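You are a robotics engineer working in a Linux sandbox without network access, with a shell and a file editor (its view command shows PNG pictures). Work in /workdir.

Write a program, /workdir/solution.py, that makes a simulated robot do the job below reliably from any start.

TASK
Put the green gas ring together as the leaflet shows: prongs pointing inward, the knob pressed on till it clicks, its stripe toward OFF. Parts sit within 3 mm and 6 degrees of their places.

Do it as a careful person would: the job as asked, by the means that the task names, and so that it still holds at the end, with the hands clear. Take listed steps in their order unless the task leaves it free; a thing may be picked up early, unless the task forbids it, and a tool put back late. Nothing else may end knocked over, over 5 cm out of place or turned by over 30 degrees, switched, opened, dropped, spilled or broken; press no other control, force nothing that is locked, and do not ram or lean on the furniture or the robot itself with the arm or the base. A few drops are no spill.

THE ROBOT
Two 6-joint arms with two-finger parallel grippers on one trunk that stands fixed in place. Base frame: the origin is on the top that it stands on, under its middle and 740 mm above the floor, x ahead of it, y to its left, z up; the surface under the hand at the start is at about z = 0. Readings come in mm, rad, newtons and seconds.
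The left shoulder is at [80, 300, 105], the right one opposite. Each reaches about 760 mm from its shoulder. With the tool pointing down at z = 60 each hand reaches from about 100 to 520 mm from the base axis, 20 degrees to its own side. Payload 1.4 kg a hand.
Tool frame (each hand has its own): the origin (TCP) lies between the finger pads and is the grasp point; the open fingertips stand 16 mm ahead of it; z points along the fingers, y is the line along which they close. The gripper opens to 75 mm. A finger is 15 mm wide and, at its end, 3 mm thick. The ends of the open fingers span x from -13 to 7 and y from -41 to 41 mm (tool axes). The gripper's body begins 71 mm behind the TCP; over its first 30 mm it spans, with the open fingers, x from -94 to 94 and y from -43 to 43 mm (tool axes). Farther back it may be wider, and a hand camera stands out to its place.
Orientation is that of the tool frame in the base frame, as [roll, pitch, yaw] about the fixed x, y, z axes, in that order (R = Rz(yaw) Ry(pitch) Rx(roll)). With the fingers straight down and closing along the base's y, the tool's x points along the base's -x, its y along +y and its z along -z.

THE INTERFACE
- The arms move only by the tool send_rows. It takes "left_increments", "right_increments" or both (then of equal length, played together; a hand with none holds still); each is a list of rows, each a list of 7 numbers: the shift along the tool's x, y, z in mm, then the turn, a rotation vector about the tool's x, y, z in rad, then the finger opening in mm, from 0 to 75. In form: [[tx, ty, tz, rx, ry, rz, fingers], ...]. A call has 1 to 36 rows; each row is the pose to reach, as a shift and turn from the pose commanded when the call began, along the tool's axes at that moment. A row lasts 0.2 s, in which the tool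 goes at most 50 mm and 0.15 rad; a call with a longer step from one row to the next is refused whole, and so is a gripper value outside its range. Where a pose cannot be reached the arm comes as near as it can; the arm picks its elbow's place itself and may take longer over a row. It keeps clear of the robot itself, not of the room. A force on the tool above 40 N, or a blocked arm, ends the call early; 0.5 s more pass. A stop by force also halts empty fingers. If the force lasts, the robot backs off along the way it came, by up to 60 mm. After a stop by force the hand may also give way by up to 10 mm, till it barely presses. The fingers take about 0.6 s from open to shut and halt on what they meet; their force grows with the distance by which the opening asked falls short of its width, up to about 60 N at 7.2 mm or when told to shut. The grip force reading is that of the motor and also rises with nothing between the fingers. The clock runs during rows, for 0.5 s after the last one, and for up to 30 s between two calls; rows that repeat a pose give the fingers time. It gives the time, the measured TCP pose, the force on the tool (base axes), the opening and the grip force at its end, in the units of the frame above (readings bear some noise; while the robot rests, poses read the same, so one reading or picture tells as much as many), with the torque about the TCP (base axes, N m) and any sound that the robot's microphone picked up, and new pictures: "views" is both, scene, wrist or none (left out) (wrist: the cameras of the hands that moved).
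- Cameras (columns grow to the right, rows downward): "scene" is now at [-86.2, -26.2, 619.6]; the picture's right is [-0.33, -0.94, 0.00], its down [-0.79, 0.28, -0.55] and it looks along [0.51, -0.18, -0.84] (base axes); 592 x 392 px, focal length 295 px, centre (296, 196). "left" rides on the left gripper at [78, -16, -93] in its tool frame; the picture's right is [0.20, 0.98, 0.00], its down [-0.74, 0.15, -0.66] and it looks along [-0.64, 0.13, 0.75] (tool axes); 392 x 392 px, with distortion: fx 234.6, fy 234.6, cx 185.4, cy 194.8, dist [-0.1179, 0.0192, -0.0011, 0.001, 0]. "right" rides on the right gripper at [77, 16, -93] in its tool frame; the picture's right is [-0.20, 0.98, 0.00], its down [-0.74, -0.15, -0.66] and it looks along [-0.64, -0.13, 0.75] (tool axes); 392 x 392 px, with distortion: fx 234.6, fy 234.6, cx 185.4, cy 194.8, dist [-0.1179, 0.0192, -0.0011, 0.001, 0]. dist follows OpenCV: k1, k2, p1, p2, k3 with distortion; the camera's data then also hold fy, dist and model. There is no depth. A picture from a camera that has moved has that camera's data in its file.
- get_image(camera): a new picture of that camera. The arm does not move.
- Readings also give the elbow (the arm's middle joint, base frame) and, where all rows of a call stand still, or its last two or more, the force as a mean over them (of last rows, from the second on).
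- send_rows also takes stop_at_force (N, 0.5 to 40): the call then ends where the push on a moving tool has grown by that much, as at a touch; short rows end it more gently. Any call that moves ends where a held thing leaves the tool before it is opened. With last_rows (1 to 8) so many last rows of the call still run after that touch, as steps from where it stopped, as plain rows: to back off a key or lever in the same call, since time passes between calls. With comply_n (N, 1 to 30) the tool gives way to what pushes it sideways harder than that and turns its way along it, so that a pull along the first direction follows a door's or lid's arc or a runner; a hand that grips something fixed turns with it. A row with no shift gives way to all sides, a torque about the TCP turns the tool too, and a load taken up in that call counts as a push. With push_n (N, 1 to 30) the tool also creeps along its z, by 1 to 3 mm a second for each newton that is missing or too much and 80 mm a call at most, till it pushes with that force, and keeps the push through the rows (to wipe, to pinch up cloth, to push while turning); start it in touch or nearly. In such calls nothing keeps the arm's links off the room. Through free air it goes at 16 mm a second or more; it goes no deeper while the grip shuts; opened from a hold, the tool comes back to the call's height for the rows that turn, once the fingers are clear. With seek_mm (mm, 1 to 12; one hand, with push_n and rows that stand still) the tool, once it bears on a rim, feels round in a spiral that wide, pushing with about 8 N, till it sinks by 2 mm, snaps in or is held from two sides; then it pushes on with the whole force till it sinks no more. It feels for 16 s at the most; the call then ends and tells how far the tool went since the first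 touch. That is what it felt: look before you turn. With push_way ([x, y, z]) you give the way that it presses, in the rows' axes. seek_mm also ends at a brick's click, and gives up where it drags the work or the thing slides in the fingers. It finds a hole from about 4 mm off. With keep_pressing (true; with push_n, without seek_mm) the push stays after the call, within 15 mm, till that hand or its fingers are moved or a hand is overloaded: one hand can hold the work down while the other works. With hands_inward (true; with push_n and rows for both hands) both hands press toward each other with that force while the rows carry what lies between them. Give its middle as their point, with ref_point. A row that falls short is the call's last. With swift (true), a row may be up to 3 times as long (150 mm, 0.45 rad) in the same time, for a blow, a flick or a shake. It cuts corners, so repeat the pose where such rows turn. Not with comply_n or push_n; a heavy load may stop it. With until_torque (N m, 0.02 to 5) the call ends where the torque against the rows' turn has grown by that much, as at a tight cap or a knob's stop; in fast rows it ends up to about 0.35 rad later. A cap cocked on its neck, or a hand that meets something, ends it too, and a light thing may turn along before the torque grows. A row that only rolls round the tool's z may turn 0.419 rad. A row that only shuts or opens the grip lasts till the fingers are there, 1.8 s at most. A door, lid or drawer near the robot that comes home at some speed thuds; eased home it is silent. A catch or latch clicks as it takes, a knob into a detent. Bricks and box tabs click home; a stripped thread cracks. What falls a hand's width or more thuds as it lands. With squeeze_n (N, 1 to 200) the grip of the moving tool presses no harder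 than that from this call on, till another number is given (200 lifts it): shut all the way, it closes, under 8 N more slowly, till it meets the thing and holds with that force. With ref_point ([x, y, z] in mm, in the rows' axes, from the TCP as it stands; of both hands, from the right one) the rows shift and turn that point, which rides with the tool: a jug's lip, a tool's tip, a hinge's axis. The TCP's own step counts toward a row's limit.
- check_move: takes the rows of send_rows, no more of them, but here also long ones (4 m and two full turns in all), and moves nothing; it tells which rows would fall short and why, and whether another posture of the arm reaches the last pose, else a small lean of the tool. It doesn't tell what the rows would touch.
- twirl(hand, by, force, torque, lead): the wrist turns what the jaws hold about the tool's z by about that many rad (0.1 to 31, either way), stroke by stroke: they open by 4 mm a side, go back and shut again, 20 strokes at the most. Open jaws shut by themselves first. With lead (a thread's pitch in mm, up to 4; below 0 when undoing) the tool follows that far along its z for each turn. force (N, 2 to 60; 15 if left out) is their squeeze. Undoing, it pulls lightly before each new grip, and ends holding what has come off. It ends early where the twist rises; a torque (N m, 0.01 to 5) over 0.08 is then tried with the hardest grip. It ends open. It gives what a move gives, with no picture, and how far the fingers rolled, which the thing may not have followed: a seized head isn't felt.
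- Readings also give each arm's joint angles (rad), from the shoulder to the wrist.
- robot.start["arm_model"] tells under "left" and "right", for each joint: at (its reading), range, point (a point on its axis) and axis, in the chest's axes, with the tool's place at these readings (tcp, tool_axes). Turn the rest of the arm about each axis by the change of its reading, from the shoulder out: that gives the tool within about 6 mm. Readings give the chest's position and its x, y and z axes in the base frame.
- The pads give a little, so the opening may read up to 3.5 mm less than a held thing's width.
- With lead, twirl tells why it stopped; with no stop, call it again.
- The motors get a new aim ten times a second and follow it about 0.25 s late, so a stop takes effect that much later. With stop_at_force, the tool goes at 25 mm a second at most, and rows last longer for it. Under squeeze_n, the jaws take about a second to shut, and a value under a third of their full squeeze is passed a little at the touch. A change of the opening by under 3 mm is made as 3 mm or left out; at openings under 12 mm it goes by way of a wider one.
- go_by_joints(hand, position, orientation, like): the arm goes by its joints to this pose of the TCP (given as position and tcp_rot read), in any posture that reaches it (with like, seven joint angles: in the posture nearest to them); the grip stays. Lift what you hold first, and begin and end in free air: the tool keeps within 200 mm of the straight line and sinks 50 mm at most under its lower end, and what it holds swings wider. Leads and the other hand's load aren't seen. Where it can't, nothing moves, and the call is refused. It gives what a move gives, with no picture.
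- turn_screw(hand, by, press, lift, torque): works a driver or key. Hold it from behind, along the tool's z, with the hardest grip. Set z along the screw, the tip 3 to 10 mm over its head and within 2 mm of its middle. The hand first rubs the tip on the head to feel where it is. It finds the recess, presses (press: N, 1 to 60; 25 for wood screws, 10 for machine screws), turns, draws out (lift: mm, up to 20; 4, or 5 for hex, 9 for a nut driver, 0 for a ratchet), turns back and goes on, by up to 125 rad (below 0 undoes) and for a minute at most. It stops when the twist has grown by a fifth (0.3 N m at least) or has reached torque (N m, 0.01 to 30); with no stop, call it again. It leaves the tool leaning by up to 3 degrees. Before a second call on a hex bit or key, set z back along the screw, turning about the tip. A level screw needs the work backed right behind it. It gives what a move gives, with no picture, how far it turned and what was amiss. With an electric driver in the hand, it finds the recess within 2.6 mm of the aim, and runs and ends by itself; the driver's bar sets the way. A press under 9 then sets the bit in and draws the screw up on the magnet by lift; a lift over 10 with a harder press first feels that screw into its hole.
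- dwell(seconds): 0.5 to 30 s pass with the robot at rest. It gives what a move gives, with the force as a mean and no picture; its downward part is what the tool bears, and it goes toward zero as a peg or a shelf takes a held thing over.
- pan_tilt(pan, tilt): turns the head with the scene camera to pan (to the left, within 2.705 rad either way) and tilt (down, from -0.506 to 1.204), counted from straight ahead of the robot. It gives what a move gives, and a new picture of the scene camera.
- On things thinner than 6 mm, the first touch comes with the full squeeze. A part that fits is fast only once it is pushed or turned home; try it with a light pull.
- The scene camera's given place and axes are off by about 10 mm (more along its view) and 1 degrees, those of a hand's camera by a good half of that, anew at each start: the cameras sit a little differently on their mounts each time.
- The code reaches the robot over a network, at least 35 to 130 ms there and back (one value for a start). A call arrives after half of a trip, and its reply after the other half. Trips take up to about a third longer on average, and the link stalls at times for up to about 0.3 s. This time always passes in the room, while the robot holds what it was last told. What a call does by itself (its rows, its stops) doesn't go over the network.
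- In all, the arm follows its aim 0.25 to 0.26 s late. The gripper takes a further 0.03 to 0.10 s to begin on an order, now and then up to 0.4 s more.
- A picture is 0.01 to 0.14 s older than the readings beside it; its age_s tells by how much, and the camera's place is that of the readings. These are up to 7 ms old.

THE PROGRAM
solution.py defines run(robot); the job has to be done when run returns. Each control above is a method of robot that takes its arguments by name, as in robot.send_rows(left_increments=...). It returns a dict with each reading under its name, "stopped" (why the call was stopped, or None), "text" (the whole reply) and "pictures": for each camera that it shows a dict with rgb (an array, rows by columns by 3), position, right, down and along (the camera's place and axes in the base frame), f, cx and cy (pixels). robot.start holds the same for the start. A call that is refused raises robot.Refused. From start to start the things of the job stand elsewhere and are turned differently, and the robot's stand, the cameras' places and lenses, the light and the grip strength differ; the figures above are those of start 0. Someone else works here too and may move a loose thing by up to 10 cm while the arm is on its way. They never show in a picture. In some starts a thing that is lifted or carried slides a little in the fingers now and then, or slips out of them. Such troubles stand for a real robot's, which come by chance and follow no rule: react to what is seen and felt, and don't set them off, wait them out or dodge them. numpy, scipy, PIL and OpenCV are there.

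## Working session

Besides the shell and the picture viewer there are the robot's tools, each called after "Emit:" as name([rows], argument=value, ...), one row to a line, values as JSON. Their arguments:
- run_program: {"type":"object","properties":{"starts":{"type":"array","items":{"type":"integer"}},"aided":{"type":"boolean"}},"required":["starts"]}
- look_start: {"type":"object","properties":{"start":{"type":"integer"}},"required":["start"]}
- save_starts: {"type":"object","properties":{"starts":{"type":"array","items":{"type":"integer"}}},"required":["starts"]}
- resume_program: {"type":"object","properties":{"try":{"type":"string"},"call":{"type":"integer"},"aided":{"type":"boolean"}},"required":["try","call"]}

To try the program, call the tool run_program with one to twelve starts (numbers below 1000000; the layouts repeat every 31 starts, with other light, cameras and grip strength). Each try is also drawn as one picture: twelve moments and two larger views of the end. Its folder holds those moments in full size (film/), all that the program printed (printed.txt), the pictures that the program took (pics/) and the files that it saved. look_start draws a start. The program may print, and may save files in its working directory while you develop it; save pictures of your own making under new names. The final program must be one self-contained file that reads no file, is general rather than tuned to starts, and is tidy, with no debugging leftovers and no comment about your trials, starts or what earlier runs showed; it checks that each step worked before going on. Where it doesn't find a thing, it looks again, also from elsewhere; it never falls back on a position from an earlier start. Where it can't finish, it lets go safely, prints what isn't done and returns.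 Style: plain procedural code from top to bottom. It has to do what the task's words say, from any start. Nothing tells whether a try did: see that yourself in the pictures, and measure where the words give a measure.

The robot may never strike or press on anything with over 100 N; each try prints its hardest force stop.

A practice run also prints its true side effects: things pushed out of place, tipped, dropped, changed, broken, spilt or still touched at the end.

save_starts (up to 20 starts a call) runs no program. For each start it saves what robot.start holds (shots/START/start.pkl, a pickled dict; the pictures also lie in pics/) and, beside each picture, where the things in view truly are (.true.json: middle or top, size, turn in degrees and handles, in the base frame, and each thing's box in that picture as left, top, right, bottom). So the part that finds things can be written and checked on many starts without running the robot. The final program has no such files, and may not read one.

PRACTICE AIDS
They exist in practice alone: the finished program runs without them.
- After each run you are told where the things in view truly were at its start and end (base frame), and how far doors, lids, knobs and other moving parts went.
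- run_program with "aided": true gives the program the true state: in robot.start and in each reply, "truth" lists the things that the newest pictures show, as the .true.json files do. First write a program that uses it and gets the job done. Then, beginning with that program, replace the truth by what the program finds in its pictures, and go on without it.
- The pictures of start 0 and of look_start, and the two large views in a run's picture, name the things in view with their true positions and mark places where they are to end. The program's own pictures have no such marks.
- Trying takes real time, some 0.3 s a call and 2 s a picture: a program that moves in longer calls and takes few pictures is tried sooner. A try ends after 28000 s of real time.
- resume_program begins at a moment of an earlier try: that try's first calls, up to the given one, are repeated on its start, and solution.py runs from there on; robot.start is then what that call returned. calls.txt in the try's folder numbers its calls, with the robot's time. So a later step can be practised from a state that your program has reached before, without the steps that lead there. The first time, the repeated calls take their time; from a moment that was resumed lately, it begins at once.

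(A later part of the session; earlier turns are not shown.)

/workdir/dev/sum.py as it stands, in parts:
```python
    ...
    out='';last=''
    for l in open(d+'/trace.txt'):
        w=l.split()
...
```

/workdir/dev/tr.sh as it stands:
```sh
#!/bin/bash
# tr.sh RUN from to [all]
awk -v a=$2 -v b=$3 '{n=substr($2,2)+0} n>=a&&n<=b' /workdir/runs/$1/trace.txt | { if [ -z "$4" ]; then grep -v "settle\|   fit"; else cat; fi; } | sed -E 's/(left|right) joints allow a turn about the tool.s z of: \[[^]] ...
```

Emit:
run_program(starts=[137,140,142,143,151,152,154,144,131,149,125,134], aided=true)

```text
start 137: the program ran to its end; ended at 1300 s after 602 calls; force stops 0; side effects: none; picture: runs/030_start137/film.png
truly, at the start (base frame, mm): gas ring body middle [337.0, 111.0, 37.0], turned -84.0 degrees; enamel drip dish middle [382.0, 331.0, 10.0], turned -106.0 degrees; burner head middle [242.0, 337.0, 16.0], turned 88.0 degrees; brass flame ring middle [125.0, 427.0, 7.0], turned 58.0 degrees; burner cap middle [121.0, -52.0, 8.0], turned 27.0 degrees; iron pot prong middle [351.0, -60.0, 44.0], turned -163.0 degrees; iron pot prong middle [362.0, -98.0, 44.0], turned -163.0 degrees; iron pot prong middle [374.0, -137.0, 44.0], turned -163.0 degrees; iron pot prong middle [385.0, -175.0, 44.0], turned -163.0 degrees; gas ring knob middle [227.0, -225.0, 14.0], turned -107.0 degrees; wooden plunger middle [370.0, -385.0, 29.0], turned -90.0 degrees; drain plate middle [275.0, -385.0, 6.0], turned -90.0 degrees; support rack middle [349.0, -123.0, 12.0], turned -73.0 degrees; rubber buffer middle [197.0, -355.0, 8.0], turned 90.0 degrees; leaflet middle [616.0, 85.0, 133.0], turned -90.0 degrees; press bar middle [380.0, -585.0,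 7.0], turned -90.0 degrees
truly, at the end (base frame, mm): gas ring body middle [337.0, 111.0, 37.0], turned -84.0 degrees; enamel drip dish middle [346.0, 111.0, 66.0], turned -119.0 degrees; burner head middle [345.0, 112.0, 77.0], turned 112.0 degrees; brass flame ring middle [346.0, 112.0, 93.0], turned 66.0 degrees; burner cap middle [346.0, 112.0, 102.0], turned 95.0 degrees; iron pot prong middle [388.0, 165.0, 90.0], turned 51.0 degrees; iron pot prong middle [398.0, 69.0, 90.0], turned -39.0 degrees; iron pot prong middle [127.0, 22.0, 34.0], turned -137.0 degrees; iron pot prong middle [384.0, -175.0, 44.0], turned -162.0 degrees; gas ring knob middle [227.0, -225.0, 14.0], turned -107.0 degrees; tofu press base middle [255.0, -585.0, 67.0], turned -90.0 degrees; tomato cup middle [175.0, 765.0, 21.0], turned -76.0 degrees; long side board middle [335.0, -752.0, 40.0], turned -180.0 degrees; press bar middle [380.0, -585.0, 7.0], turned -90.0 degrees; long side board middle [335.0, -794.0, 40.0], turned -180.0 degrees; drain plate middle [275.0, -385.0, 6.0], turned -90.0 degrees
Giving up: the prong 2 has fallen out of sight.
Not done: prong 2, prong 3, knob

start 140: the program ran to its end; ended at 2375 s after 1085 calls; force stops 0; side effects: none; picture: runs/030_start140/film.png
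truly, at the start (base frame, mm): gas ring body middle [300.0, 387.0, 37.0], turned -89.0 degrees; enamel drip dish middle [325.0, 693.0, 10.0], turned 103.0 degrees; burner head middle [110.0, 582.0, 16.0], turned 89.0 degrees; brass flame ring middle [193.0, 548.0, 7.0], turned 85.0 degrees; burner cap middle [414.0, 28.0, 8.0], turned 79.0 degrees; iron pot prong middle [271.0, 205.0, 44.0], turned 158.0 degrees; iron pot prong middle [256.0, 168.0, 44.0], turned 158.0 degrees; iron pot prong middle [241.0, 131.0, 44.0], turned 158.0 degrees; iron pot prong middle [226.0, 94.0, 44.0], turned 158.0 degrees; gas ring knob middle [519.0, 211.0, 14.0], turned -7.0 degrees; press bar middle [380.0, -285.0, 7.0], turned -90.0 degrees; leaflet middle [569.0, -285.0, 133.0], turned -90.0 degrees; tofu press base middle [255.0, -285.0, 67.0], turned -90.0 degrees; long side board middle [335.0, -452.0, 40.0], turned -180.0 degrees; long board rack middle [335.0, -473.0, 10.0], turned -90.0 degrees; long side board middle [335.0, -494.0, 40.0], turned -180.0 degrees
truly, at the end (base frame, mm): gas ring body middle [300.0, 387.0, 37.0], turned -89.0 degrees; enamel drip dish middle [308.0, 388.0, 66.0], turned -1.0 degrees; burner cap middle [308.0, 388.0, 102.0], turned 69.0 degrees; iron pot prong middle [260.0, 339.0, 90.0], turned -134.0 degrees; iron pot prong middle [259.0, 434.0, 90.0], turned 136.0 degrees; gas ring knob middle [118.0, 268.0, 12.0], turned -170.0 degrees; support rack middle [228.0, 158.0, 12.0], turned -111.0 degrees; rubber buffer middle [197.0, -55.0, 8.0], turned 90.0 degrees; long side board middle [335.0, -494.0, 40.0], turned -180.0 degrees; long side board middle [335.0, -452.0, 40.0], turned -180.0 degrees; drain plate middle [275.0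, -85.0, 6.0], turned -90.0 degrees; wooden plunger middle [370.0, -85.0, 29.0], turned -90.0 degrees; long board rack middle [335.0, -473.0, 10.0], turned -90.0 degrees; leaflet middle [588.0, 477.0, 133.0], turned -97.0 degrees; rubber buffer middle [197.0, -120.0, 8.0], turned 90.0 degrees; tofu press base middle [255.0, -285.0, 67.0], turned -90.0 degrees
aborted 3000

start 142: the program ran to its end; ended at 1638 s after 777 calls; force stops 0; side effects: none; picture: runs/030_start142/film.png
truly, at the start (base frame, mm): gas ring body middle [260.0, 393.0, 37.0], turned -86.0 degrees; enamel drip dish middle [329.0, 737.0, 10.0], turned -56.0 degrees; burner head middle [68.0, 636.0, 16.0], turned 51.0 degrees; brass flame ring middle [203.0, 580.0, 7.0], turned -70.0 degrees; burner cap middle [132.0, 173.0, 8.0], turned -15.0 degrees; iron pot prong middle [357.0, 214.0, 44.0], turned 173.0 degrees; iron pot prong middle [352.0, 175.0, 44.0], turned 173.0 degrees; iron pot prong middle [347.0, 135.0, 44.0], turned 173.0 degrees; iron pot prong middle [341.0, 95.0, 44.0], turned 173.0 degrees; gas ring knob middle [440.0, 153.0, 14.0], turned 100.0 degrees; press bar middle [380.0, -285.0, 7.0], turned -90.0 degrees; leaflet middle [569.0, -285.0, 133.0], turned -90.0 degrees; tofu press base middle [255.0, -285.0, 67.0], turned -90.0 degrees; support rack middle [329.0, 157.0, 12.0], turned -97.0 degrees; long side board middle [335.0, -452.0, 40.0], turned -180.0 degrees; leaflet middle [579.0, 382.0, 133.0], turned -89.0 degrees
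truly, at the end (base frame, mm): gas ring body middle [260.0, 393.0, 37.0], turned -86.0 degrees; enamel drip dish middle [267.0, 394.0, 66.0], turned 18.0 degrees; burner head middle [268.0, 394.0, 77.0], turned -18.0 degrees; brass flame ring middle [268.0, 394.0, 93.0], turned -8.0 degrees; burner cap middle [268.0, 395.0, 102.0], turned -25.0 degrees; iron pot prong middle [357.0, 214.0, 44.0], turned 172.0 degrees; iron pot prong middle [351.0, 175.0, 44.0], turned 172.0 degrees; iron pot prong middle [319.0, 349.0, 90.0], turned -41.0 degrees; iron pot prong middle [232.0, 354.0, 75.0], turned 126.0 degrees; gas ring knob middle [440.0, 153.0, 14.0], turned 100.0 degrees; long side board middle [335.0, -494.0, 40.0], turned -180.0 degrees; long side board middle [335.0, -452.0, 40.0], turned -180.0 degrees; long board rack middle [335.0, -473.0, 10.0], turned -90.0 degrees; tofu press base middle [255.0, -285.0, 67.0], turned -90.0 degrees
Giving up: the prong 3 has fallen out of sight.
Not done: prong 0, prong 1, prong 3, knob

start 143: the program ran to its end; ended at 2365 s after 1126 calls; force stops 0; side effects: none; picture: runs/030_start143/film.png
truly, at the start (base frame, mm): gas ring body middle [312.0, 405.0, 37.0], turned -90.0 degrees; enamel drip dish middle [308.0, 676.0, 10.0], turned 151.0 degrees; burner head middle [122.0, 451.0, 16.0], turned 139.0 degrees; brass flame ring middle [83.0, 656.0, 7.0], turned 61.0 degrees; burner cap middle [395.0, 46.0, 8.0], turned 86.0 degrees; iron pot prong middle [320.0, 245.0, 44.0], turned 158.0 degrees; iron pot prong middle [305.0, 208.0, 44.0], turned 158.0 degrees; iron pot prong middle [290.0, 171.0, 44.0], turned 158.0 degrees; iron pot prong middle [275.0, 134.0, 44.0], turned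 158.0 degrees; gas ring knob middle [180.0, 242.0, 14.0], turned 165.0 degrees; press bar middle [380.0, -285.0, 7.0], turned -90.0 degrees; leaflet middle [569.0, -285.0, 133.0], turned -90.0 degrees; tofu press base middle [255.0, -285.0, 67.0], turned -90.0 degrees; support rack middle [279.0, 197.0, 12.0], turned -112.0 degrees; long side board middle [335.0, -452.0, 40.0], turned -180.0 degrees; leaflet middle [606.0, 307.0, 133.0], turned -88.0 degrees
truly, at the end (base frame, mm): gas ring body middle [312.0, 405.0, 37.0], turned -90.0 degrees; enamel drip dish middle [320.0, 406.0, 66.0], turned 81.0 degrees; burner head middle [320.0, 405.0, 77.0], turned 163.0 degrees; brass flame ring middle [320.0, 404.0, 93.0], turned -34.0 degrees; burner cap middle [320.0, 404.0, 102.0], turned 86.0 degrees; iron pot prong middle [272.0, 357.0, 90.0], turned -135.0 degrees; iron pot prong middle [272.0, 453.0, 90.0], turned 135.0 degrees; iron pot prong middle [369.0, 357.0, 90.0], turned -45.0 degrees; iron pot prong middle [368.0, 453.0, 90.0], turned 45.0 degrees; gas ring knob middle [224.0, 335.0, 70.0], turned -135.0 degrees; tofu press base middle [255.0, -285.0, 67.0], turned -90.0 degrees
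aborted 3001

start 151: the program ran to its end; ended at 2559 s after 1175 calls; force stops 0; side effects: none; picture: runs/030_start151/film.png
truly, at the start (base frame, mm): gas ring body middle [321.0, 50.0, 37.0], turned -93.0 degrees; enamel drip dish middle [437.0, 299.0, 10.0], turned -176.0 degrees; burner head middle [248.0, 237.0, 16.0], turned 40.0 degrees; brass flame ring middle [82.0, 81.0, 7.0], turned 137.0 degrees; burner cap middle [198.0, -356.0, 8.0], turned -112.0 degrees; iron pot prong middle [365.0, -101.0, 44.0], turned 171.0 degrees; iron pot prong middle [359.0, -141.0, 44.0], turned 171.0 degrees; iron pot prong middle [353.0, -180.0, 44.0], turned 171.0 degrees; iron pot prong middle [347.0, -220.0, 44.0], turned 171.0 degrees; gas ring knob middle [435.0, -205.0, 14.0], turned -25.0 degrees; support rack middle [336.0, -157.0, 12.0], turned -99.0 degrees; wooden plunger middle [370.0, -485.0, 29.0], turned -90.0 degrees; drain plate middle [275.0, -485.0, 6.0], turned -90.0 degrees; rubber buffer middle [197.0, -520.0, 8.0], turned 90.0 degrees; leaflet middle [590.0, -14.0, 133.0], turned -95.0 degrees; press bar middle [380.0, -685.0, 7.0], turned -90.0 degrees
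truly, at the end (base frame, mm): gas ring body middle [321.0, 50.0, 37.0], turned -93.0 degrees; enamel drip dish middle [330.0, 49.0, 66.0], turned 158.0 degrees; burner head middle [329.0, 50.0, 77.0], turned 12.0 degrees; brass flame ring middle [329.0, 49.0, 93.0], turned -119.0 degrees; burner cap middle [329.0, 49.0, 102.0], turned 149.0 degrees; iron pot prong middle [284.0, 100.0, 90.0], turned 132.0 degrees; iron pot prong middle [279.0, 4.0, 90.0], turned -138.0 degrees; iron pot prong middle [375.0, 0.0, 90.0], turned -48.0 degrees; iron pot prong middle [380.0, 96.0, 90.0], turned 42.0 degrees; gas ring knob middle [232.0, 14.0, 68.0], turned 134.0 degrees; tofu press base middle [255.0, -685.0, 67.0], turned -90.0 degrees; press bar middle [380.0, -685.0, 7.0], turned -90.0 degrees; support rack middle [333.0, -156.0, 12.0], turned -99.0 degrees; long side board middle [335.0, -852.0, 40.0], turned -180.0 degrees; leaflet middle [590.0, -14.0, 133.0], turned -95.0 degrees
aborted 3001

start 152: the program ran to its end; ended at 1195 s after 577 calls; force stops 0; side effects: none; picture: runs/030_start152/film.png
truly, at the start (base frame, mm): gas ring body middle [301.0, 188.0, 37.0], turned -87.0 degrees; enamel drip dish middle [376.0, 414.0, 10.0], turned -86.0 degrees; burner head middle [165.0, 474.0, 16.0], turned 13.0 degrees; brass flame ring middle [34.0, 431.0, 7.0], turned 65.0 degrees; burner cap middle [187.0, -58.0, 8.0], turned 55.0 degrees; iron pot prong middle [340.0, 25.0, 44.0], turned 176.0 degrees; iron pot prong middle [337.0, -15.0, 44.0], turned 176.0 degrees; iron pot prong middle [335.0, -55.0, 44.0], turned 176.0 degrees; iron pot prong middle [332.0, -95.0, 44.0], turned 176.0 degrees; gas ring knob middle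 [230.0, 362.0, 14.0], turned -114.0 degrees; wooden plunger middle [370.0, -285.0, 29.0], turned -90.0 degrees; drain plate middle [275.0, -285.0, 6.0], turned -90.0 degrees; leaflet middle [593.0, 218.0, 133.0], turned -95.0 degrees; press bar middle [380.0, -485.0, 7.0], turned -90.0 degrees; rubber buffer middle [197.0, -320.0, 8.0], turned 90.0 degrees; rubber buffer middle [197.0, -255.0, 8.0], turned 90.0 degrees
truly, at the end (base frame, mm): gas ring body middle [301.0, 188.0, 37.0], turned -87.0 degrees; enamel drip dish middle [310.0, 187.0, 66.0], turned -154.0 degrees; burner head middle [309.0, 188.0, 77.0], turned -55.0 degrees; brass flame ring middle [310.0, 188.0, 93.0], turned -4.0 degrees; burner cap middle [309.0, 188.0, 102.0], turned 142.0 degrees; iron pot prong middle [359.0, 142.0, 90.0], turned -42.0 degrees; iron pot prong middle [356.0, 167.0, 94.0], turned -27.0 degrees; iron pot prong middle [335.0, -55.0, 44.0], turned 176.0 degrees; iron pot prong middle [332.0, -95.0, 44.0], turned 176.0 degrees; gas ring knob middle [230.0, 362.0, 14.0], turned -114.0 degrees; support rack middle [316.0, -34.0, 12.0], turned -94.0 degrees; tomato cup middle [175.0, 865.0, 21.0], turned -76.0 degrees; rubber buffer middle [197.0, -255.0, 8.0], turned 90.0 degrees
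aborted 2313

start 154: the program ran to its end; ended at 2529 s after 1148 calls; force stops 0; side effects: none; picture: runs/030_start154/film.png
truly, at the start (base frame, mm): gas ring body middle [262.0, 55.0, 37.0], turned -90.0 degrees; enamel drip dish middle [268.0, 273.0, 10.0], turned 166.0 degrees; burner head middle [158.0, 455.0, 16.0], turned -28.0 degrees; brass flame ring middle [-2.0, 134.0, 7.0], turned 157.0 degrees; burner cap middle [297.0, -336.0, 8.0], turned 83.0 degrees; iron pot prong middle [391.0, -121.0, 44.0], turned 159.0 degrees; iron pot prong middle [377.0, -159.0, 44.0], turned 159.0 degrees; iron pot prong middle [363.0, -196.0, 44.0], turned 159.0 degrees; iron pot prong middle [348.0, -234.0, 44.0], turned 159.0 degrees; gas ring knob middle [233.0, -140.0, 14.0], turned 29.0 degrees; support rack middle [351.0, -170.0, 12.0], turned -111.0 degrees; wooden plunger middle [320.0, -435.0, 29.0], turned -90.0 degrees; leaflet middle [544.0, 138.0, 133.0], turned -96.0 degrees; drain plate middle [225.0, -435.0, 6.0], turned -90.0 degrees; rubber buffer middle [147.0, -470.0, 8.0], turned 90.0 degrees; leaflet middle [519.0, -635.0, 133.0], turned -90.0 degrees
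truly, at the end (base frame, mm): gas ring body middle [262.0, 55.0, 37.0], turned -90.0 degrees; enamel drip dish middle [271.0, 55.0, 66.0], turned -169.0 degrees; burner head middle [270.0, 55.0, 77.0], turned -61.0 degrees; brass flame ring middle [270.0, 55.0, 93.0], turned 14.0 degrees; burner cap middle [270.0, 54.0, 102.0], turned 167.0 degrees; iron pot prong middle [222.0, 103.0, 90.0], turned 135.0 degrees; iron pot prong middle [222.0, 7.0, 90.0], turned -135.0 degrees; iron pot prong middle [318.0, 7.0, 90.0], turned -45.0 degrees; iron pot prong middle [318.0, 103.0, 90.0], turned 45.0 degrees; gas ring knob middle [145.0, 23.0, 68.0], turned -104.0 degrees; tofu press base middle [205.0, -635.0, 67.0], turned -90.0 degrees; press bar middle [330.0, -635.0, 7.0], turned -90.0 degrees; long side board middle [285.0, -802.0, 40.0], turned -180.0 degrees; long side board middle [285.0, -844.0, 40.0], turned -180.0 degrees; leaflet middle [519.0, -635.0, 133.0], turned -90.0 degrees; long board rack middle [285.0, -823.0, 10.0], turned -90.0 degrees
aborted 3001

start 144: the program ran to its end; ended at 1138 s after 469 calls; force stops 0; side effects: none; picture: runs/030_start144/film.png
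truly, at the start (base frame, mm): gas ring body middle [276.0, 165.0, 37.0], turned -90.0 degrees; enamel drip dish middle [367.0, 375.0, 10.0], turned -177.0 degrees; burner head middle [141.0, 420.0, 16.0], turned 132.0 degrees; brass flame ring middle [-9.0, 212.0, 7.0], turned -119.0 degrees; burner cap middle [73.0, -92.0, 8.0], turned -72.0 degrees; iron pot prong middle [275.0, 22.0, 44.0], turned 174.0 degrees; iron pot prong middle [271.0, -18.0, 44.0], turned 174.0 degrees; iron pot prong middle [267.0, -58.0, 44.0], turned 174.0 degrees; iron pot prong middle [264.0, -98.0, 44.0], turned 174.0 degrees; gas ring knob middle [355.0, -7.0, 14.0], turned 51.0 degrees; wooden plunger middle [320.0, -335.0, 29.0], turned -90.0 degrees; leaflet middle [557.0, 182.0, 133.0], turned -91.0 degrees; drain plate middle [225.0, -335.0, 6.0], turned -90.0 degrees; leaflet middle [519.0, -535.0, 133.0], turned -90.0 degrees; press bar middle [330.0, -535.0, 7.0], turned -90.0 degrees; rubber buffer middle [147.0, -305.0, 8.0], turned 90.0 degrees
truly, at the end (base frame, mm): gas ring body middle [276.0, 165.0, 37.0], turned -90.0 degrees; enamel drip dish middle [284.0, 166.0, 66.0], turned 112.0 degrees; burner head middle [284.0, 166.0, 77.0], turned 156.0 degrees; brass flame ring middle [-5.0, 227.0, 7.0], turned -116.0 degrees; iron pot prong middle [275.0, 22.0, 44.0], turned 174.0 degrees; iron pot prong middle [271.0, -18.0, 44.0], turned 174.0 degrees; iron pot prong middle [267.0, -58.0, 44.0], turned 174.0 degrees; iron pot prong middle [264.0, -98.0, 44.0], turned 174.0 degrees; gas ring knob middle [355.0, -7.0, 14.0], turned 51.0 degrees; support rack middle [249.0, -36.0, 12.0], turned -96.0 degrees; tomato cup middle [125.0, 815.0, 21.0], turned -76.0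 degrees
aborted 2215

start 131: the program ran to its end; ended at 1121 s after 488 calls; force stops 0; side effects: none; picture: runs/030_start131/film.png
truly, at the start (base frame, mm): gas ring body middle [266.0, -82.0, 37.0], turned -102.0 degrees; enamel drip dish middle [339.0, 192.0, 10.0], turned 16.0 degrees; burner head middle [144.0, 208.0, 16.0], turned -110.0 degrees; brass flame ring middle [42.0, 167.0, 7.0], turned -89.0 degrees; burner cap middle [251.0, -317.0, 8.0], turned 88.0 degrees; iron pot prong middle [366.0, -247.0, 44.0], turned 180.0 degrees; iron pot prong middle [365.0, -287.0, 44.0], turned 180.0 degrees; iron pot prong middle [365.0, -327.0, 44.0], turned 180.0 degrees; iron pot prong middle [365.0, -367.0, 44.0], turned 180.0 degrees; gas ring knob middle [305.0, -476.0, 14.0], turned 125.0 degrees; support rack middle [345.0, -307.0, 12.0], turned -90.0 degrees; leaflet middle [579.0, -93.0, 133.0], turned -94.0 degrees; wooden plunger middle [370.0, -585.0, 29.0], turned -90.0 degrees; drain plate middle [275.0, -585.0, 6.0], turned -90.0 degrees; rubber buffer middle [197.0, -555.0, 8.0], turned 90.0 degrees; tomato cup middle [175.0, 565.0, 21.0], turned -76.0 degrees
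truly, at the end (base frame, mm): gas ring body middle [266.0, -82.0, 37.0], turned -102.0 degrees; enamel drip dish middle [274.0, -85.0, 66.0], turned -17.0 degrees; burner head middle [274.0, -84.0, 77.0], turned 91.0 degrees; brass flame ring middle [274.0, -83.0, 93.0], turned -113.0 degrees; burner cap middle [274.0, -83.0, 102.0], turned 160.0 degrees; iron pot prong middle [360.0, -204.0, 7.0], turned -111.0 degrees; iron pot prong middle [356.0, -288.0, 44.0], turned -176.0 degrees; iron pot prong middle [359.0, -328.0, 44.0], turned -175.0 degrees; iron pot prong middle [362.0, -368.0, 44.0], turned -175.0 degrees; support rack middle [337.0, -310.0, 12.0], turned -86.0 degrees; leaflet middle [595.0, -93.0, 133.0], turned -91.0 degrees; tomato cup middle [175.0, 565.0, 21.0], turned -76.0 degrees; bean cup middle [170.0, 660.0, 21.0], turned -84.0 degrees; omelette cup middle [175.0, 755.0, 21.0], turned -99.0 degrees; rubber buffer middle [197.0, -555.0, 8.0], turned 90.0 degrees
aborted 2290

start 149: the program ran to its end; ended at 2422 s after 1095 calls; force stops 0; side effects: none; picture: runs/030_start149/film.png
truly, at the start (base frame, mm): gas ring body middle [265.0, 369.0, 37.0], turned -86.0 degrees; enamel drip dish middle [312.0, 598.0, 10.0], turned -176.0 degrees; burner head middle [55.0, 469.0, 16.0], turned 31.0 degrees; brass flame ring middle [-19.0, 606.0, 7.0], turned -107.0 degrees; burner cap middle [28.0, 114.0, 8.0], turned 131.0 degrees; iron pot prong middle [398.0, 149.0, 44.0], turned 148.0 degrees; iron pot prong middle [377.0, 115.0, 44.0], turned 148.0 degrees; iron pot prong middle [355.0, 82.0, 44.0], turned 148.0 degrees; iron pot prong middle [334.0, 48.0, 44.0], turned 148.0 degrees; gas ring knob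 middle [197.0, 147.0, 14.0], turned 45.0 degrees; leaflet middle [519.0, -335.0, 133.0], turned -90.0 degrees; press bar middle [330.0, -335.0, 7.0], turned -90.0 degrees; leaflet middle [549.0, 355.0, 133.0], turned -90.0 degrees; wooden plunger middle [320.0, -135.0, 29.0], turned -90.0 degrees; support rack middle [349.0, 109.0, 12.0], turned -122.0 degrees; tofu press base middle [205.0, -335.0, 67.0], turned -90.0 degrees
truly, at the end (base frame, mm): gas ring body middle [265.0, 369.0, 37.0], turned -86.0 degrees; enamel drip dish middle [274.0, 370.0, 66.0], turned 94.0 degrees; burner head middle [273.0, 370.0, 77.0], turned -24.0 degrees; brass flame ring middle [273.0, 370.0, 93.0], turned 157.0 degrees; burner cap middle [274.0, 370.0, 102.0], turned 4.0 degrees; iron pot prong middle [229.0, 318.0, 90.0], turned -131.0 degrees; iron pot prong middle [222.0, 414.0, 90.0], turned 139.0 degrees; iron pot prong middle [325.0, 326.0, 90.0], turned -41.0 degrees; iron pot prong middle [318.0, 421.0, 90.0], turned 49.0 degrees; gas ring knob middle [142.0, 18.0, 12.0], turned -69.0 degrees; tofu press base middle [205.0, -335.0, 67.0], turned -90.0 degrees; press bar middle [330.0, -335.0, 7.0], turned -90.0 degrees
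aborted 3001

start 125: the program ran to its end; ended at 946 s after 474 calls; force stops 0; side effects: none; picture: runs/030_start125/film.png
truly, at the start (base frame, mm): gas ring body middle [327.0, 528.0, 37.0], turned -89.0 degrees; enamel drip dish middle [315.0, 819.0, 10.0], turned -108.0 degrees; burner head middle [77.0, 610.0, 16.0], turned 156.0 degrees; brass flame ring middle [101.0, 763.0, 7.0], turned -13.0 degrees; burner cap middle [241.0, 231.0, 8.0], turned -26.0 degrees; iron pot prong middle [379.0, 329.0, 44.0], turned -166.0 degrees; iron pot prong middle [388.0, 290.0, 44.0], turned -166.0 degrees; iron pot prong middle [398.0, 251.0, 44.0], turned -166.0 degrees; iron pot prong middle [407.0, 212.0, 44.0], turned -166.0 degrees; gas ring knob middle [231.0, 343.0, 14.0], turned -137.0 degrees; support rack middle [373.0, 265.0, 12.0], turned -76.0 degrees; long side board middle [335.0, -352.0, 40.0], turned -180.0 degrees; long side board middle [335.0, -394.0, 40.0], turned -180.0 degrees; long board rack middle [335.0, -373.0, 10.0], turned -90.0 degrees; press bar middle [380.0, -185.0, 7.0], turned -90.0 degrees; leaflet middle [569.0, -185.0, 133.0], turned -90.0 degrees
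truly, at the end (base frame, mm): gas ring body middle [327.0, 528.0, 37.0], turned -89.0 degrees; enamel drip dish middle [336.0, 528.0, 66.0], turned -176.0 degrees; burner head middle [335.0, 528.0, 77.0], turned 108.0 degrees; brass flame ring middle [335.0, 528.0, 93.0], turned -58.0 degrees; burner cap middle [335.0, 528.0, 102.0], turned 1.0 degrees; iron pot prong middle [288.0, 480.0, 90.0], turned -134.0 degrees; iron pot prong middle [286.0, 576.0, 90.0], turned 136.0 degrees; iron pot prong middle [383.0, 577.0, 90.0], turned 46.0 degrees; iron pot prong middle [384.0, 481.0, 90.0], turned -44.0 degrees; gas ring knob middle [223.0, 527.0, 73.0], turned -89.0 degrees
The gas ring is put together.

start 134: the program ran to its end; ended at 2583 s after 1112 calls; force stops 0; side effects: none; picture: runs/030_start134/film.png
truly, at the start (base frame, mm): gas ring body middle [256.0, 111.0, 37.0], turned -92.0 degrees; enamel drip dish middle [327.0, 307.0, 10.0], turned 6.0 degrees; burner head middle [155.0, 430.0, 16.0], turned 155.0 degrees; brass flame ring middle [204.0, 321.0, 7.0], turned -16.0 degrees; burner cap middle [418.0, -58.0, 8.0], turned -101.0 degrees; iron pot prong middle [261.0, -87.0, 44.0], turned -149.0 degrees; iron pot prong middle [282.0, -121.0, 44.0], turned -149.0 degrees; iron pot prong middle [302.0, -156.0, 44.0], turned -149.0 degrees; iron pot prong middle [322.0, -190.0, 44.0], turned -149.0 degrees; gas ring knob middle [128.0, -90.0, 14.0], turned -18.0 degrees; wooden plunger middle [370.0, -385.0, 29.0], turned -90.0 degrees; drain plate middle [275.0, -385.0, 6.0], turned -90.0 degrees; support rack middle [275.0, -149.0, 12.0], turned -59.0 degrees; rubber buffer middle [197.0, -355.0, 8.0], turned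 90.0 degrees; leaflet middle [581.0, 121.0, 133.0], turned -91.0 degrees; press bar middle [380.0, -585.0, 7.0], turned -90.0 degrees
truly, at the end (base frame, mm): gas ring body middle [256.0, 111.0, 37.0], turned -92.0 degrees; enamel drip dish middle [264.0, 111.0, 66.0], turned 29.0 degrees; burner head middle [264.0, 111.0, 77.0], turned 165.0 degrees; brass flame ring middle [265.0, 111.0, 93.0], turned -54.0 degrees; burner cap middle [265.0, 111.0, 102.0], turned -140.0 degrees; iron pot prong middle [219.0, 161.0, 90.0], turned 133.0 degrees; iron pot prong middle [314.0, 157.0, 90.0], turned 43.0 degrees; iron pot prong middle [310.0, 61.0, 90.0], turned -47.0 degrees; iron pot prong middle [214.0, 65.0, 90.0], turned -137.0 degrees; gas ring knob middle [162.0, 59.0, 68.0], turned 93.0 degrees; tofu press base middle [255.0, -585.0, 67.0], turned -90.0 degrees; long side board middle [335.0, -752.0, 40.0], turned -180.0 degrees; press bar middle [380.0, -585.0, 7.0], turned -90.0 degrees; drain plate middle [275.0, -385.0, 6.0], turned -90.0 degrees; leaflet middle [581.0, 121.0, 133.0], turned -91.0 degrees; tomato cup middle [175.0, 765.0, 21.0], turned -76.0 degrees
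aborted 3004
```

```bash
cd /workdir; python3 dev/sum.py 030; grep -h "INJECT\|PRONG at" runs/030*/trace.txt /dev/null -H | sed 's/runs\/030_start//; s/\/trace.txt//' | cut -c1-200
```

```text
030_start125 946s  |diL8 2 <#34 lost sight of the head> Fhe#34 |heL8 2 |riL16 2 |caL8 0 |prL0d 1 |prL23d 0 |prL0d 1 |prL0d <#95 injected drop> |prL8d 2 |prL8d 2 |knL8* Fkn#121 |knL0 snap#129 0
030_start131 1121s  |diL8 3 |heL-10 1 |riR34 <#49 no way to carry the ring> |riR29 2 |caR16 4#70 -1 |prR0d <#78 injected drop> <#81 lost sight of the prong 0> |prR90~t <#90 the fingers do not come round the prong 0> <#90 lost sight of the prong 0>* |prR72~t <#103 the fingers do not come round the prong 0> <#103 lost sight of the prong 0>* |prR-72~t*
030_start134 2583s  |diL8 S#31(8mm,8d) -6#31 S#33(8mm,8d) S#35(8mm,8d) -6#35 3 |heL0 -0 |riL0 -0 |caR23 -0 |prL0d <#73 injected drop> |prL0 <#81 lost sight of the rack> Fra#81 |prL8d 1 |prL8d -1 |prL16d -1 |prR16d 1 |knL0 <#125 injected drop> Fkn#125 <#158 the knob is nowhere to be seen> Fkn#158* Fkn#193* Fkn#227
030_start137 1300s  |diL8 S#30(6mm,10d) 3 <#35 lost sight of the head> Fhe#35 |heL8 1 |riL0 -0 |caL8 0 |prR23d 0 |prL16d 0 |prL0d 17#91 felt#91(1/-1) 1 |prR8d~r -0 |prL16d <#109 injected drop> <#113 lost sight of the prong 2>* |prR-53~t
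030_start140 2375s  |diL8 2 |heL8 2 |riL0 0 |caL0 -1 |prL8d 1 |prL8d -0 |prL-19d 1 |prL8d <#87 injected drop> |prL0d 2 |prL8d 2 |knL29e thud#112* Fkn#112 <#153 the knob is nowhere to be seen> Fkn#153* Fkn#193* Fkn#231* Fkn#271
030_start142 1638s  <#54 the knob is nowhere to be seen> |diL8 3 |heL8 0 |riL8 1 |caL0 -1 |prL8d 2 |prL8d -1 |prL8d <#117 injected drop> <#121 lost sight of the prong 3>** <#155 None left hand out of reach, approached as far as the arm can: row 15 > |prL39e <#156 None left hand out of reach, approached as far as the arm can: row 2 (> <#156 None left hand out of reach, approached as far as the arm can: row 1 (>************** <#161 lost sight of the prong 3>***
030_start143 2365s  |diL8 3 |heL16 2 |riL8 0 |caL8 0 |prL8d 1 |prL8d <#73 injected drop> |prL-10d <#79 lost sight of the prong 3> |prL-10d -1 |prL8d -0 |prL8d 1 |prL8d -0 |prL8d 1 |prL8d 2 |knL0 <#140 injected drop> Fkn#140 <#175 the knob is nowhere to be seen> Fkn#175* Fkn#210* Fkn#245* Fkn#279
030_start144 1138s  |diL8 2 |heL0 2 <#45 lost sight of the ring> Fri#45 |riR34 <#47 None right hand out of reach, approached as far as the arm can: row 2 > <#47 None right hand out of reach, approached as far as the arm can: row 3 >* <#48 None right hand out of reach, approached as far as the arm can: row 1 > <#48 None right hand out of reach, approached as far as the arm can: row 3 > <#49 None right hand out of reach, approached as far as the arm can: row 1 > <#49 None right hand out of reach, approached as far as the arm can: row 3 > <#50 None right hand out of reach, approached as far as the arm can: row 1 > <#50 None right hand out of reach, approached as far as the arm can: row 3 > <#52 the fingers do not come round the ring> |riR39 <#53 None right hand out of reach, approached as far as the arm can: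 row 1 > <#53 None right hand out of reach, approached as far as the arm can: row 3 >**** <#55 None right hand out of reach, approached as far as the arm can: row 1 > <#55 None right hand out of reach, approached as far as the arm can: row 3 >*** <#58 the fingers do not come round the ring> |riR34 <#59 None right hand out of reach, approached as far as the arm can: row 3 > <#61 None right hand out of reach, approached as far as the arm can: row 1 > <#62 None right hand out of reach, approached as far as the arm can: row 3 > <#64 the fingers do not come round the ring> |riR39 <#65 None right hand out of reach, approached as far as the arm can: row 1 > <#65 None right hand out of reach, approached as far as the arm can: row 3 >****** <#70 the fingers do not come round the ring> <#70 no way to take the ring>* |riR39 <#71 None right hand out of reach, approached as far as the arm can: row 2 > <#71 None right hand out of reach, approached as far as the arm can: row 5 > <#71 None right hand out of reach, approached as far as the arm can: row 4 > <#72 None right hand out of reach, approached as far as the arm can: row 1 > <#72 None right hand out of reach, approached as far as the arm can: row 4 > <#73 None right hand out of reach, approached as far as the arm can: row 1 > <#73 None right hand out of reach, approached as far as the arm can: row 5 > <#74 None right hand out of reach, approached as far as the arm can: row 1 > <#74 None right hand out of reach, approached as far as the arm can: row 5 > <#75 None right hand out of reach, approached as far as the arm can: row 3 > <#76 the fingers do not come round the ring> <#76 no way to take the ring> |riR39 <#81 None right hand out of reach, approached as far as the arm can: row 6 > <#81 None right hand out of reach, approached as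 far as the arm can: row 4 > <#82 the fingers do not come round the ring>
030_start149 2422s  |diL8 2 |heL0 0 |riL8 0 |caL8 -1 |prL8d <#62 injected drop> |prL-90~t |prL60 <#78 the fingers do not come round the prong 2> |prL53 <#82 stopped in row 9 (left hand): the held thing left the tool; the comman> <#82 the left arm was stopped: stopped in row 9 (left hand): the held thing> |prL-53 13#94 11#97 13#100 14#103 1 |prL8d 2 |prL0d -1 |prL8d felt#129(7/7) 1 |prL16d 1 |knL8e <#147 injected drop> Fkn#147 <#185 the knob is nowhere to be seen> Fkn#185* Fkn#225* Fkn#261
030_start151 2559s  |diL8 2 |heL8 0 |riL29 1 |caR-10 -1 |prR16d <#67 injected drop> <#76 the prong 1 does not sit right> |prR8d 1 |prL23d 1 |prR16d 1 |prL-10d 0 |prL29d 1 |prR16d 1 |knR8 <#131 injected drop> Fkn#131 <#164 the knob is nowhere to be seen> Fkn#164* Fkn#199* Fkn#233* Fkn#266
030_start152 1195s  <#27 lost sight of the dish> |diL8 S#34(4mm,1d) 3 |heL8 2 |riL0 <#52 stopped in row 8 (left hand): the held thing left the tool; the comman> <#52 the left arm was stopped: stopped in row 8 (left hand): the held thing> Fri#52 |riL-10 0 |caL8 -1 |prL8d 2 |prL8d -1 |prL0d <#97 injected drop> <#112 lost sight of the prong 1>******
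030_start154 2529s  |diL8 2 |heL8 2 |riL0 -0 |caR16 0 |prR16d 1 |prL16d 0 |prR16d 1 |prL8d -1 |prL29d <#103 injected drop> |prL34d 1 |prR16d 2 |knR8* Fkn#130 <#168 the knob is nowhere to be seen> Fkn#168* Fkn#202* Fkn#240
125:683 #95 INJECT prong 1 0.14 [358. 298. 121.]
125:699 #98 PRONG at [378.3 302.8  43.3] 0 [-0. -0.  1.] ([387.0, 288.0, 44.0], 0)
125:855 #121 INJECT knob 0.10 [218. 351.  68.]
131:616 #78 INJECT prong 0 0.47 [ 330. -233.  150.]
131:630 #81 PRONG at [ 370.  -214.6    2.7] 87 [-0.21  0.98  0.06] ([371.0, -204.0, 7.0], 87)
131:674 #84 PRONG at [ 368.2 -214.9    5.7] 87 [-0.16  0.99  0.04] ([371.0, -204.0, 7.0], 87)
131:797 #93 PRONG at [ 366.6 -214.2    4.3] 85 [-0.2   0.97  0.09] ([371.0, -204.0, 7.0], 87)
131:837 #96 PRONG at [ 356.1 -218.3   19.7] 92 [-0.17  0.99 -0.03] ([371.0, -204.0, 7.0], 87)
131:991 #106 PRONG at [ 356.5 -214.     2.7] 81 [-0.15  0.98  0.15] ([360.0, -204.0, 7.0], 84)
131:1071 #118 PRONG at [ 358.2 -218.6    6.7] 78 [ 0.04 -0.98  0.2 ] ([360.0, -204.0, 7.0], 84)
134:548 #73 INJECT prong 0 0.02 [245. -99. 113.]
134:571 #76 PRONG at [259.6 -89.6  42.6] 1 [-0.01 -0.01  1.  ] ([261.0, -87.0, 44.0], 0)
134:997 #125 INJECT knob 0.85 [156. 100. 157.]
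137:852 #109 INJECT prong 2 0.48 [311.  73. 184.]
137:866 #112 PRONG at [400.5 -12.5  29.9] 133 [-0.05  0.73 -0.68] ([402.0, -17.0, 3.0], 90)
137:935 #116 PRONG at [402.7 -11.6   7.7] 91 [ 0.2  -0.98 -0.02] ([402.0, -17.0, 3.0], 90)
137:986 #119 PRONG at [400.4  -7.3   3.1] 89 [ 0.01 -1.    0.02] ([402.0, -17.0, 3.0], 90)
140:596 #87 INJECT prong 1 0.00 [233. 171. 113.]
140:611 #90 PRONG at [252.9 163.1  45.2] 2 [ 0.01 -0.03  1.  ] ([256.0, 168.0, 44.0], 0)
140:763 #112 INJECT knob 0.76 [174. 276. 180.]
142:932 #117 INJECT prong 3 0.69 [198. 324. 190.]
142:954 #120 PRONG at [224.5 373.2  85.9] 63 [-0.21  0.87  0.45] ([232.0, 354.0, 75.0], 113)
142:1014 #127 PRONG at [232.8 344.3  75.4] 114 [-0.01 -0.91 -0.41] ([232.0, 354.0, 75.0], 113)
142:1118 #140 PRONG at [-14.9   8.4  91.9] 81 [ 0.89 -0.43  0.15] ([351.0, 175.0, 44.0], 0)
142:1229 #155 PRONG at [-25.4  33.1  57.6] 67 [-0.85 -0.36  0.39] ([351.0, 175.0, 44.0], 0)
142:1384 #176 PRONG at [12.6 -0.6 78.1] 158 [-0.35  0.13 -0.93] ([351.0, 175.0, 44.0], 0)
142:1430 #179 PRONG at [ -2.5 -11.   52.3] 66 [-0.6   0.69  0.41] ([351.0, 175.0, 44.0], 0)
142:1515 #188 PRONG at [  33.2 -312.9  115.6] 162 [-0.12 -0.29 -0.95] ([351.0, 175.0, 44.0], 0)
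143:520 #73 INJECT prong 3 0.56 [326. 465. 172.]
143:535 #76 PRONG at [319.4 425.6  95.2] 11 [-0.19 -0.    0.98] ([322.0, 426.0, 91.0], 11)
143:572 #82 PRONG at [324.3 424.2  91.4] 9 [-0.16  0.01  0.99] ([322.0, 426.0, 91.0], 11)
143:988 #140 INJECT knob 0.61 [208. 332. 174.]
149:464 #62 INJECT prong 2 0.92 [202. 419. 186.]
149:472 #64 PRONG at [186.3 406.9  72.9] 87 [0.32 0.95 0.05] ([178.0, 408.0, 69.0], 90)
149:550 #72 PRONG at [192.1 553.7   4.8] 89 [-0.    1.    0.02] ([185.0, 551.0, 3.0], 90)
149:660 #85 PRONG at [194.6 549.2   4.8] 89 [-0.    1.    0.02] ([187.0, 546.0, 3.0], 90)
149:1134 #147 INJECT knob 0.97 [171. 358. 143.]
151:501 #67 INJECT prong 1 0.23 [ 339. -140.  142.]
151:542 #73 PRONG at [ 361.  -145.2   44.6] 9 [-0.16 -0.03  0.99] ([363.0, -141.0, 46.0], 9)
151:1009 #131 INJECT knob 0.93 [214.  51. 168.]
152:691 #97 INJECT prong 1 0.51 [299. 194. 194.]
152:790 #112 PRONG at [351.4 168.1  94. ] 104 [-0.97  0.   -0.24] ([356.0, 167.0, 94.0], 104)
152:872 #121 PRONG at [318.   62.6  36. ] 147 [ 0.07  0.55 -0.84] ([359.0, 142.0, 90.0], 0)
152:915 #124 PRONG at [352.8 167.4  93.1] 104 [-0.97 -0.   -0.25] ([356.0, 167.0, 94.0], 104)
152:1031 #142 PRONG at [351.1 166.6  93.9] 104 [-0.97  0.01 -0.24] ([356.0, 167.0, 94.0], 104)
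152:1066 #145 PRONG at [353.3 167.3  93. ] 104 [-0.97 -0.   -0.24] ([356.0, 167.0, 94.0], 104)
152:1147 #157 PRONG at [158.1 238.9  29.5] 92 [ 0.93 -0.36 -0.04] ([356.0, 167.0, 94.0], 104)
152:1195 #160 PRONG at [ 47.7 319.   91.2] 147 [-0.23  0.5  -0.84] ([356.0, 167.0, 94.0], 104)
154:768 #103 INJECT prong 0 0.19 [ 374. -102.  125.]
154:795 #106 PRONG at [ 391.9 -110.1   42.3] 1 [ 0.   -0.01  1.  ] ([390.0, -121.0, 44.0], 0)
154:995 #130 INJECT knob 0.84 [200.  28. 200.]
```

```bash
cd /workdir; grep -H " real " runs/030*/trace.txt runs/028*/trace.txt | sed 's/runs\///; s/\/trace.txt//' | tr '\n' ';'; echo; W=260 dev/tr.sh 030_start144 42 53 | cut -c1-260
```

```text
030_start125:946 #131 real 1355 cpu 170;030_start131:1121 #120 real 2290 cpu 448;030_start134:2583 #259 real 3004 cpu 465;030_start137:1300 #155 real 2105 cpu 336;030_start140:2375 #288 real 3000 cpu 498;030_start142:1638 #202 real 2744 cpu 603;030_start143:2365 #310 real 3001 cpu 491;030_start144:1138 #82 real 2215 cpu 439;030_start149:2422 #298 real 3001 cpu 479;030_start151:2559 #280 real 3001 cpu 478;030_start152:1195 #160 real 2313 cpu 439;030_start154:2529 #271 real 3001 cpu 464;028_start100:1301 #43 real 1574 cpu 216;028_start103:1716 #213 real 1778 cpu 163;028_start105:941 #131 real 1008 cpu 115;028_start114:1023 #130 real 1037 cpu 113;028_start115:985 #124 real 1045 cpu 105;028_start117:707 #106 real 884 cpu 96;028_start118:843 #66 real 1208 cpu 155;028_start119:1022 #139 real 990 cpu 119;028_start122:851 #126 real 877 cpu 102;028_start93:862 #122 real 855 cpu 116;028_start94:1026 #155 real 1082 cpu 206;028_start97:2271 #256 real 2144 cpu 165;
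312 #42    true [9.  7.3 6. ] [-11.    5.2  -1.4] 0 156.00 52.30
312 #42    held head 0.55 0.55
312 #42 align head [-0.3   0.92 30.37  0.55 -0.04  0.36]
317 #43    true [10.   7.2  6.5] [-11.9   4.9  -2. ] 0 156.00 52.30
317 #43    held head 0.63 0.63
317 #43 align head [-0.28 -0.53 16.24  0.09  0.16 -0.15]
322 #43 sink head [-0.05 -0.6   6.45 -0.1  -0.15 -0.07]
326 #43 sink head [ 0.2  -0.77  1.34 -0.27 -0.12  0.11]
326 #44    true [10.2  8.4  5.5] [-12.3   6.   -1.2] 1 156.00 52.30
326 #44    held head 0.65 0.64
326 #44 after head [-0.06 -0.41  1.73 -0.2  -0.46  0.04]
331 #45 placed head 0.77 307 [-0.65 -0.23  0.77 -0.15  0.32 -0.  ]
331 #45 SETBACK lost sight of the ring
340 #45 FIND ring
358 #46   spot ring ring 0.72
358 #46 FOUND ring [  3. 230.] 0
367 #47 LEG ring right 9.51 34 54 stove [0. 0.]
372 #47 STOP None right hand out of reach, approached as far as the arm can: row 2 (row 2: the arm would meet the robot's body; short by 3.0 mm and 0.017 rad) | right joints allow a turn about the tool's z of: [0.0, -0.524]
374 #47 STOP None right hand out of reach, approached as far as the arm can: row 3 (row 3: the arm would meet the robot's body; short by 12.0 mm and 0.017 rad) | right joints allow a turn about the tool's z of: [0.0, -0.524]
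376 #47 STOP None right hand out of reach, approached as far as the arm can: row 3 (row 3: the arm would meet the robot's body; short by 7.0 mm and 0.017 rad) | right joints allow a turn about the tool's z of: [0.0, -0.524]
386 #48 STOP None right hand out of reach, approached as far as the arm can: row 1 (row 1: the arm would meet the robot's body; short by 5.0 mm and 0.017 rad) | right joints allow a turn about the tool's z of: [1.571, -0.524]
388 #48 STOP None right hand out of reach, approached as far as the arm can: row 3 (row 3: the arm would meet the robot's body; short by 12.0 mm and 0.035 rad) | right joints allow a turn about the tool's z of: [1.571, -0.524]
398 #49 STOP None right hand out of reach, approached as far as the arm can: row 1 (row 1: the arm would meet the robot's body; short by 5.0 mm and 0.017 rad) | right joints allow a turn about the tool's z of: [0.0, -0.524]
400 #49 STOP None right hand out of reach, approached as far as the arm can: row 3 (row 3: the arm would meet the robot's body; short by 12.0 mm and 0.035 rad) | right joints allow a turn about the tool's z of: [0.0, -0.524]
410 #50 STOP None right hand out of reach, approached as far as the arm can: row 1 (row 1: the arm would meet the robot's body; short by 5.0 mm and 0.017 rad) | right joints allow a turn about the tool's z of: [1.571, -0.524]
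412 #50 STOP None right hand out of reach, approached as far as the arm can: row 3 (row 3: the arm would meet the robot's body; short by 12.0 mm and 0.035 rad) | right joints allow a turn about the tool's z of: [1.571, -0.524]
419 #52 grip ring [  9.8  -18.94   7.71   2.83   3.58  -0.21]
419 #52 SETBACK the fingers do not come round the ring
428 #53 LEG ring right 9.98 39 54 stove [0. 0.]
433 #53 STOP None right hand out of reach, approached as far as the arm can: row 1 (row 1: the arm would meet the robot's body; short by 5.0 mm and 0.017 rad) | right joints allow a turn about the tool's z of: [0.0, 0.0]
436 #53 STOP None right hand out of reach, approached as far as the arm can: row 3 (row 3: the arm would meet the robot's body; short by 13.0 mm and 0.035 rad) | right joints allow a turn about the tool's z of: [0.0, -0.524]
438 #53 STOP None right hand out of reach, approached as far as the arm can: row 3 (row 3: the arm would meet the robot's body; short by 8.0 mm and 0.017 rad) | right joints allow a turn about the tool's z of: [0.0, -0.524]
```

```bash
cd /workdir; for x in "026_start34 157 159" "027_start6 77 79" "028_start115 45 47" "030_start152 50 52" "025_start65 37 45" "025_start34 27 29"; do echo == $x; dev/tr.sh $x | grep "true\|grip\|SETB\|LEG"; done
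```

```text
== 026_start34 157 159
1184 #158 grip prong 1 [ 0.68  0.18 -0.85 -0.46 -0.57 -0.12]
1188 #159    true [24.3  5.  26.8] [ 4.8 -2.6 -1.6] 0 -141.00 5.50
1192 #159 SETBACK the left arm was stopped: stopped in row 8 (left hand): the held thing left the tool; 
== 027_start6 77 79
505 #77 LEG prong 3 right 8.24 -10 7 stove [ 62. -62.]
522 #79 grip prong 3 [0.23 0.2  0.34 0.47 0.86 0.14]
528 #79 SETBACK the right arm was stopped: stopped in row 11 (right hand): the held thing left the tool; 
== 028_start115 45 47
319 #45 grip ring [ 1.61  1.89 -0.65 -0.15  0.24  0.04]
327 #46 grip ring [ 0.22 -0.24  0.03 -0.08  0.05 -0.09]
331 #47    true [-9.7 -1.1 11.4] [9.1 2.8 0.3] 0 103.00 52.50
334 #47 SETBACK the left arm was stopped: stopped in row 6 (left hand): the held thing left the tool; 
== 030_start152 50 52
397 #52 grip ring [ 1.13  0.12 -0.2  -0.28  0.21 -0.01]
402 #52 SETBACK the left arm was stopped: stopped in row 8 (left hand): the held thing left the tool; 
== 025_start65 37 45
284 #38 grip head [ 1.56  0.85 -0.47 -0.46 -0.03  0.24]
292 #39 SETBACK the left arm was stopped: stopped in row 5 (left hand): the held thing left the tool; 
306 #41 LEG head left 6.35 0 54 stove [0. 0.]
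319 #44 grip head [-0.18 -0.13 -0.78 -0.2   0.13 -0.1 ]
327 #45 SETBACK the left arm was stopped: stopped in row 5 (left hand): the held thing left the tool; 
== 025_start34 27 29
187 #28 grip dish [ 1.97  2.06 -0.84 -0.57  0.46 -0.14]
194 #29 SETBACK the left arm was stopped: stopped in row 5 (left hand): the held thing left the tool; 
```

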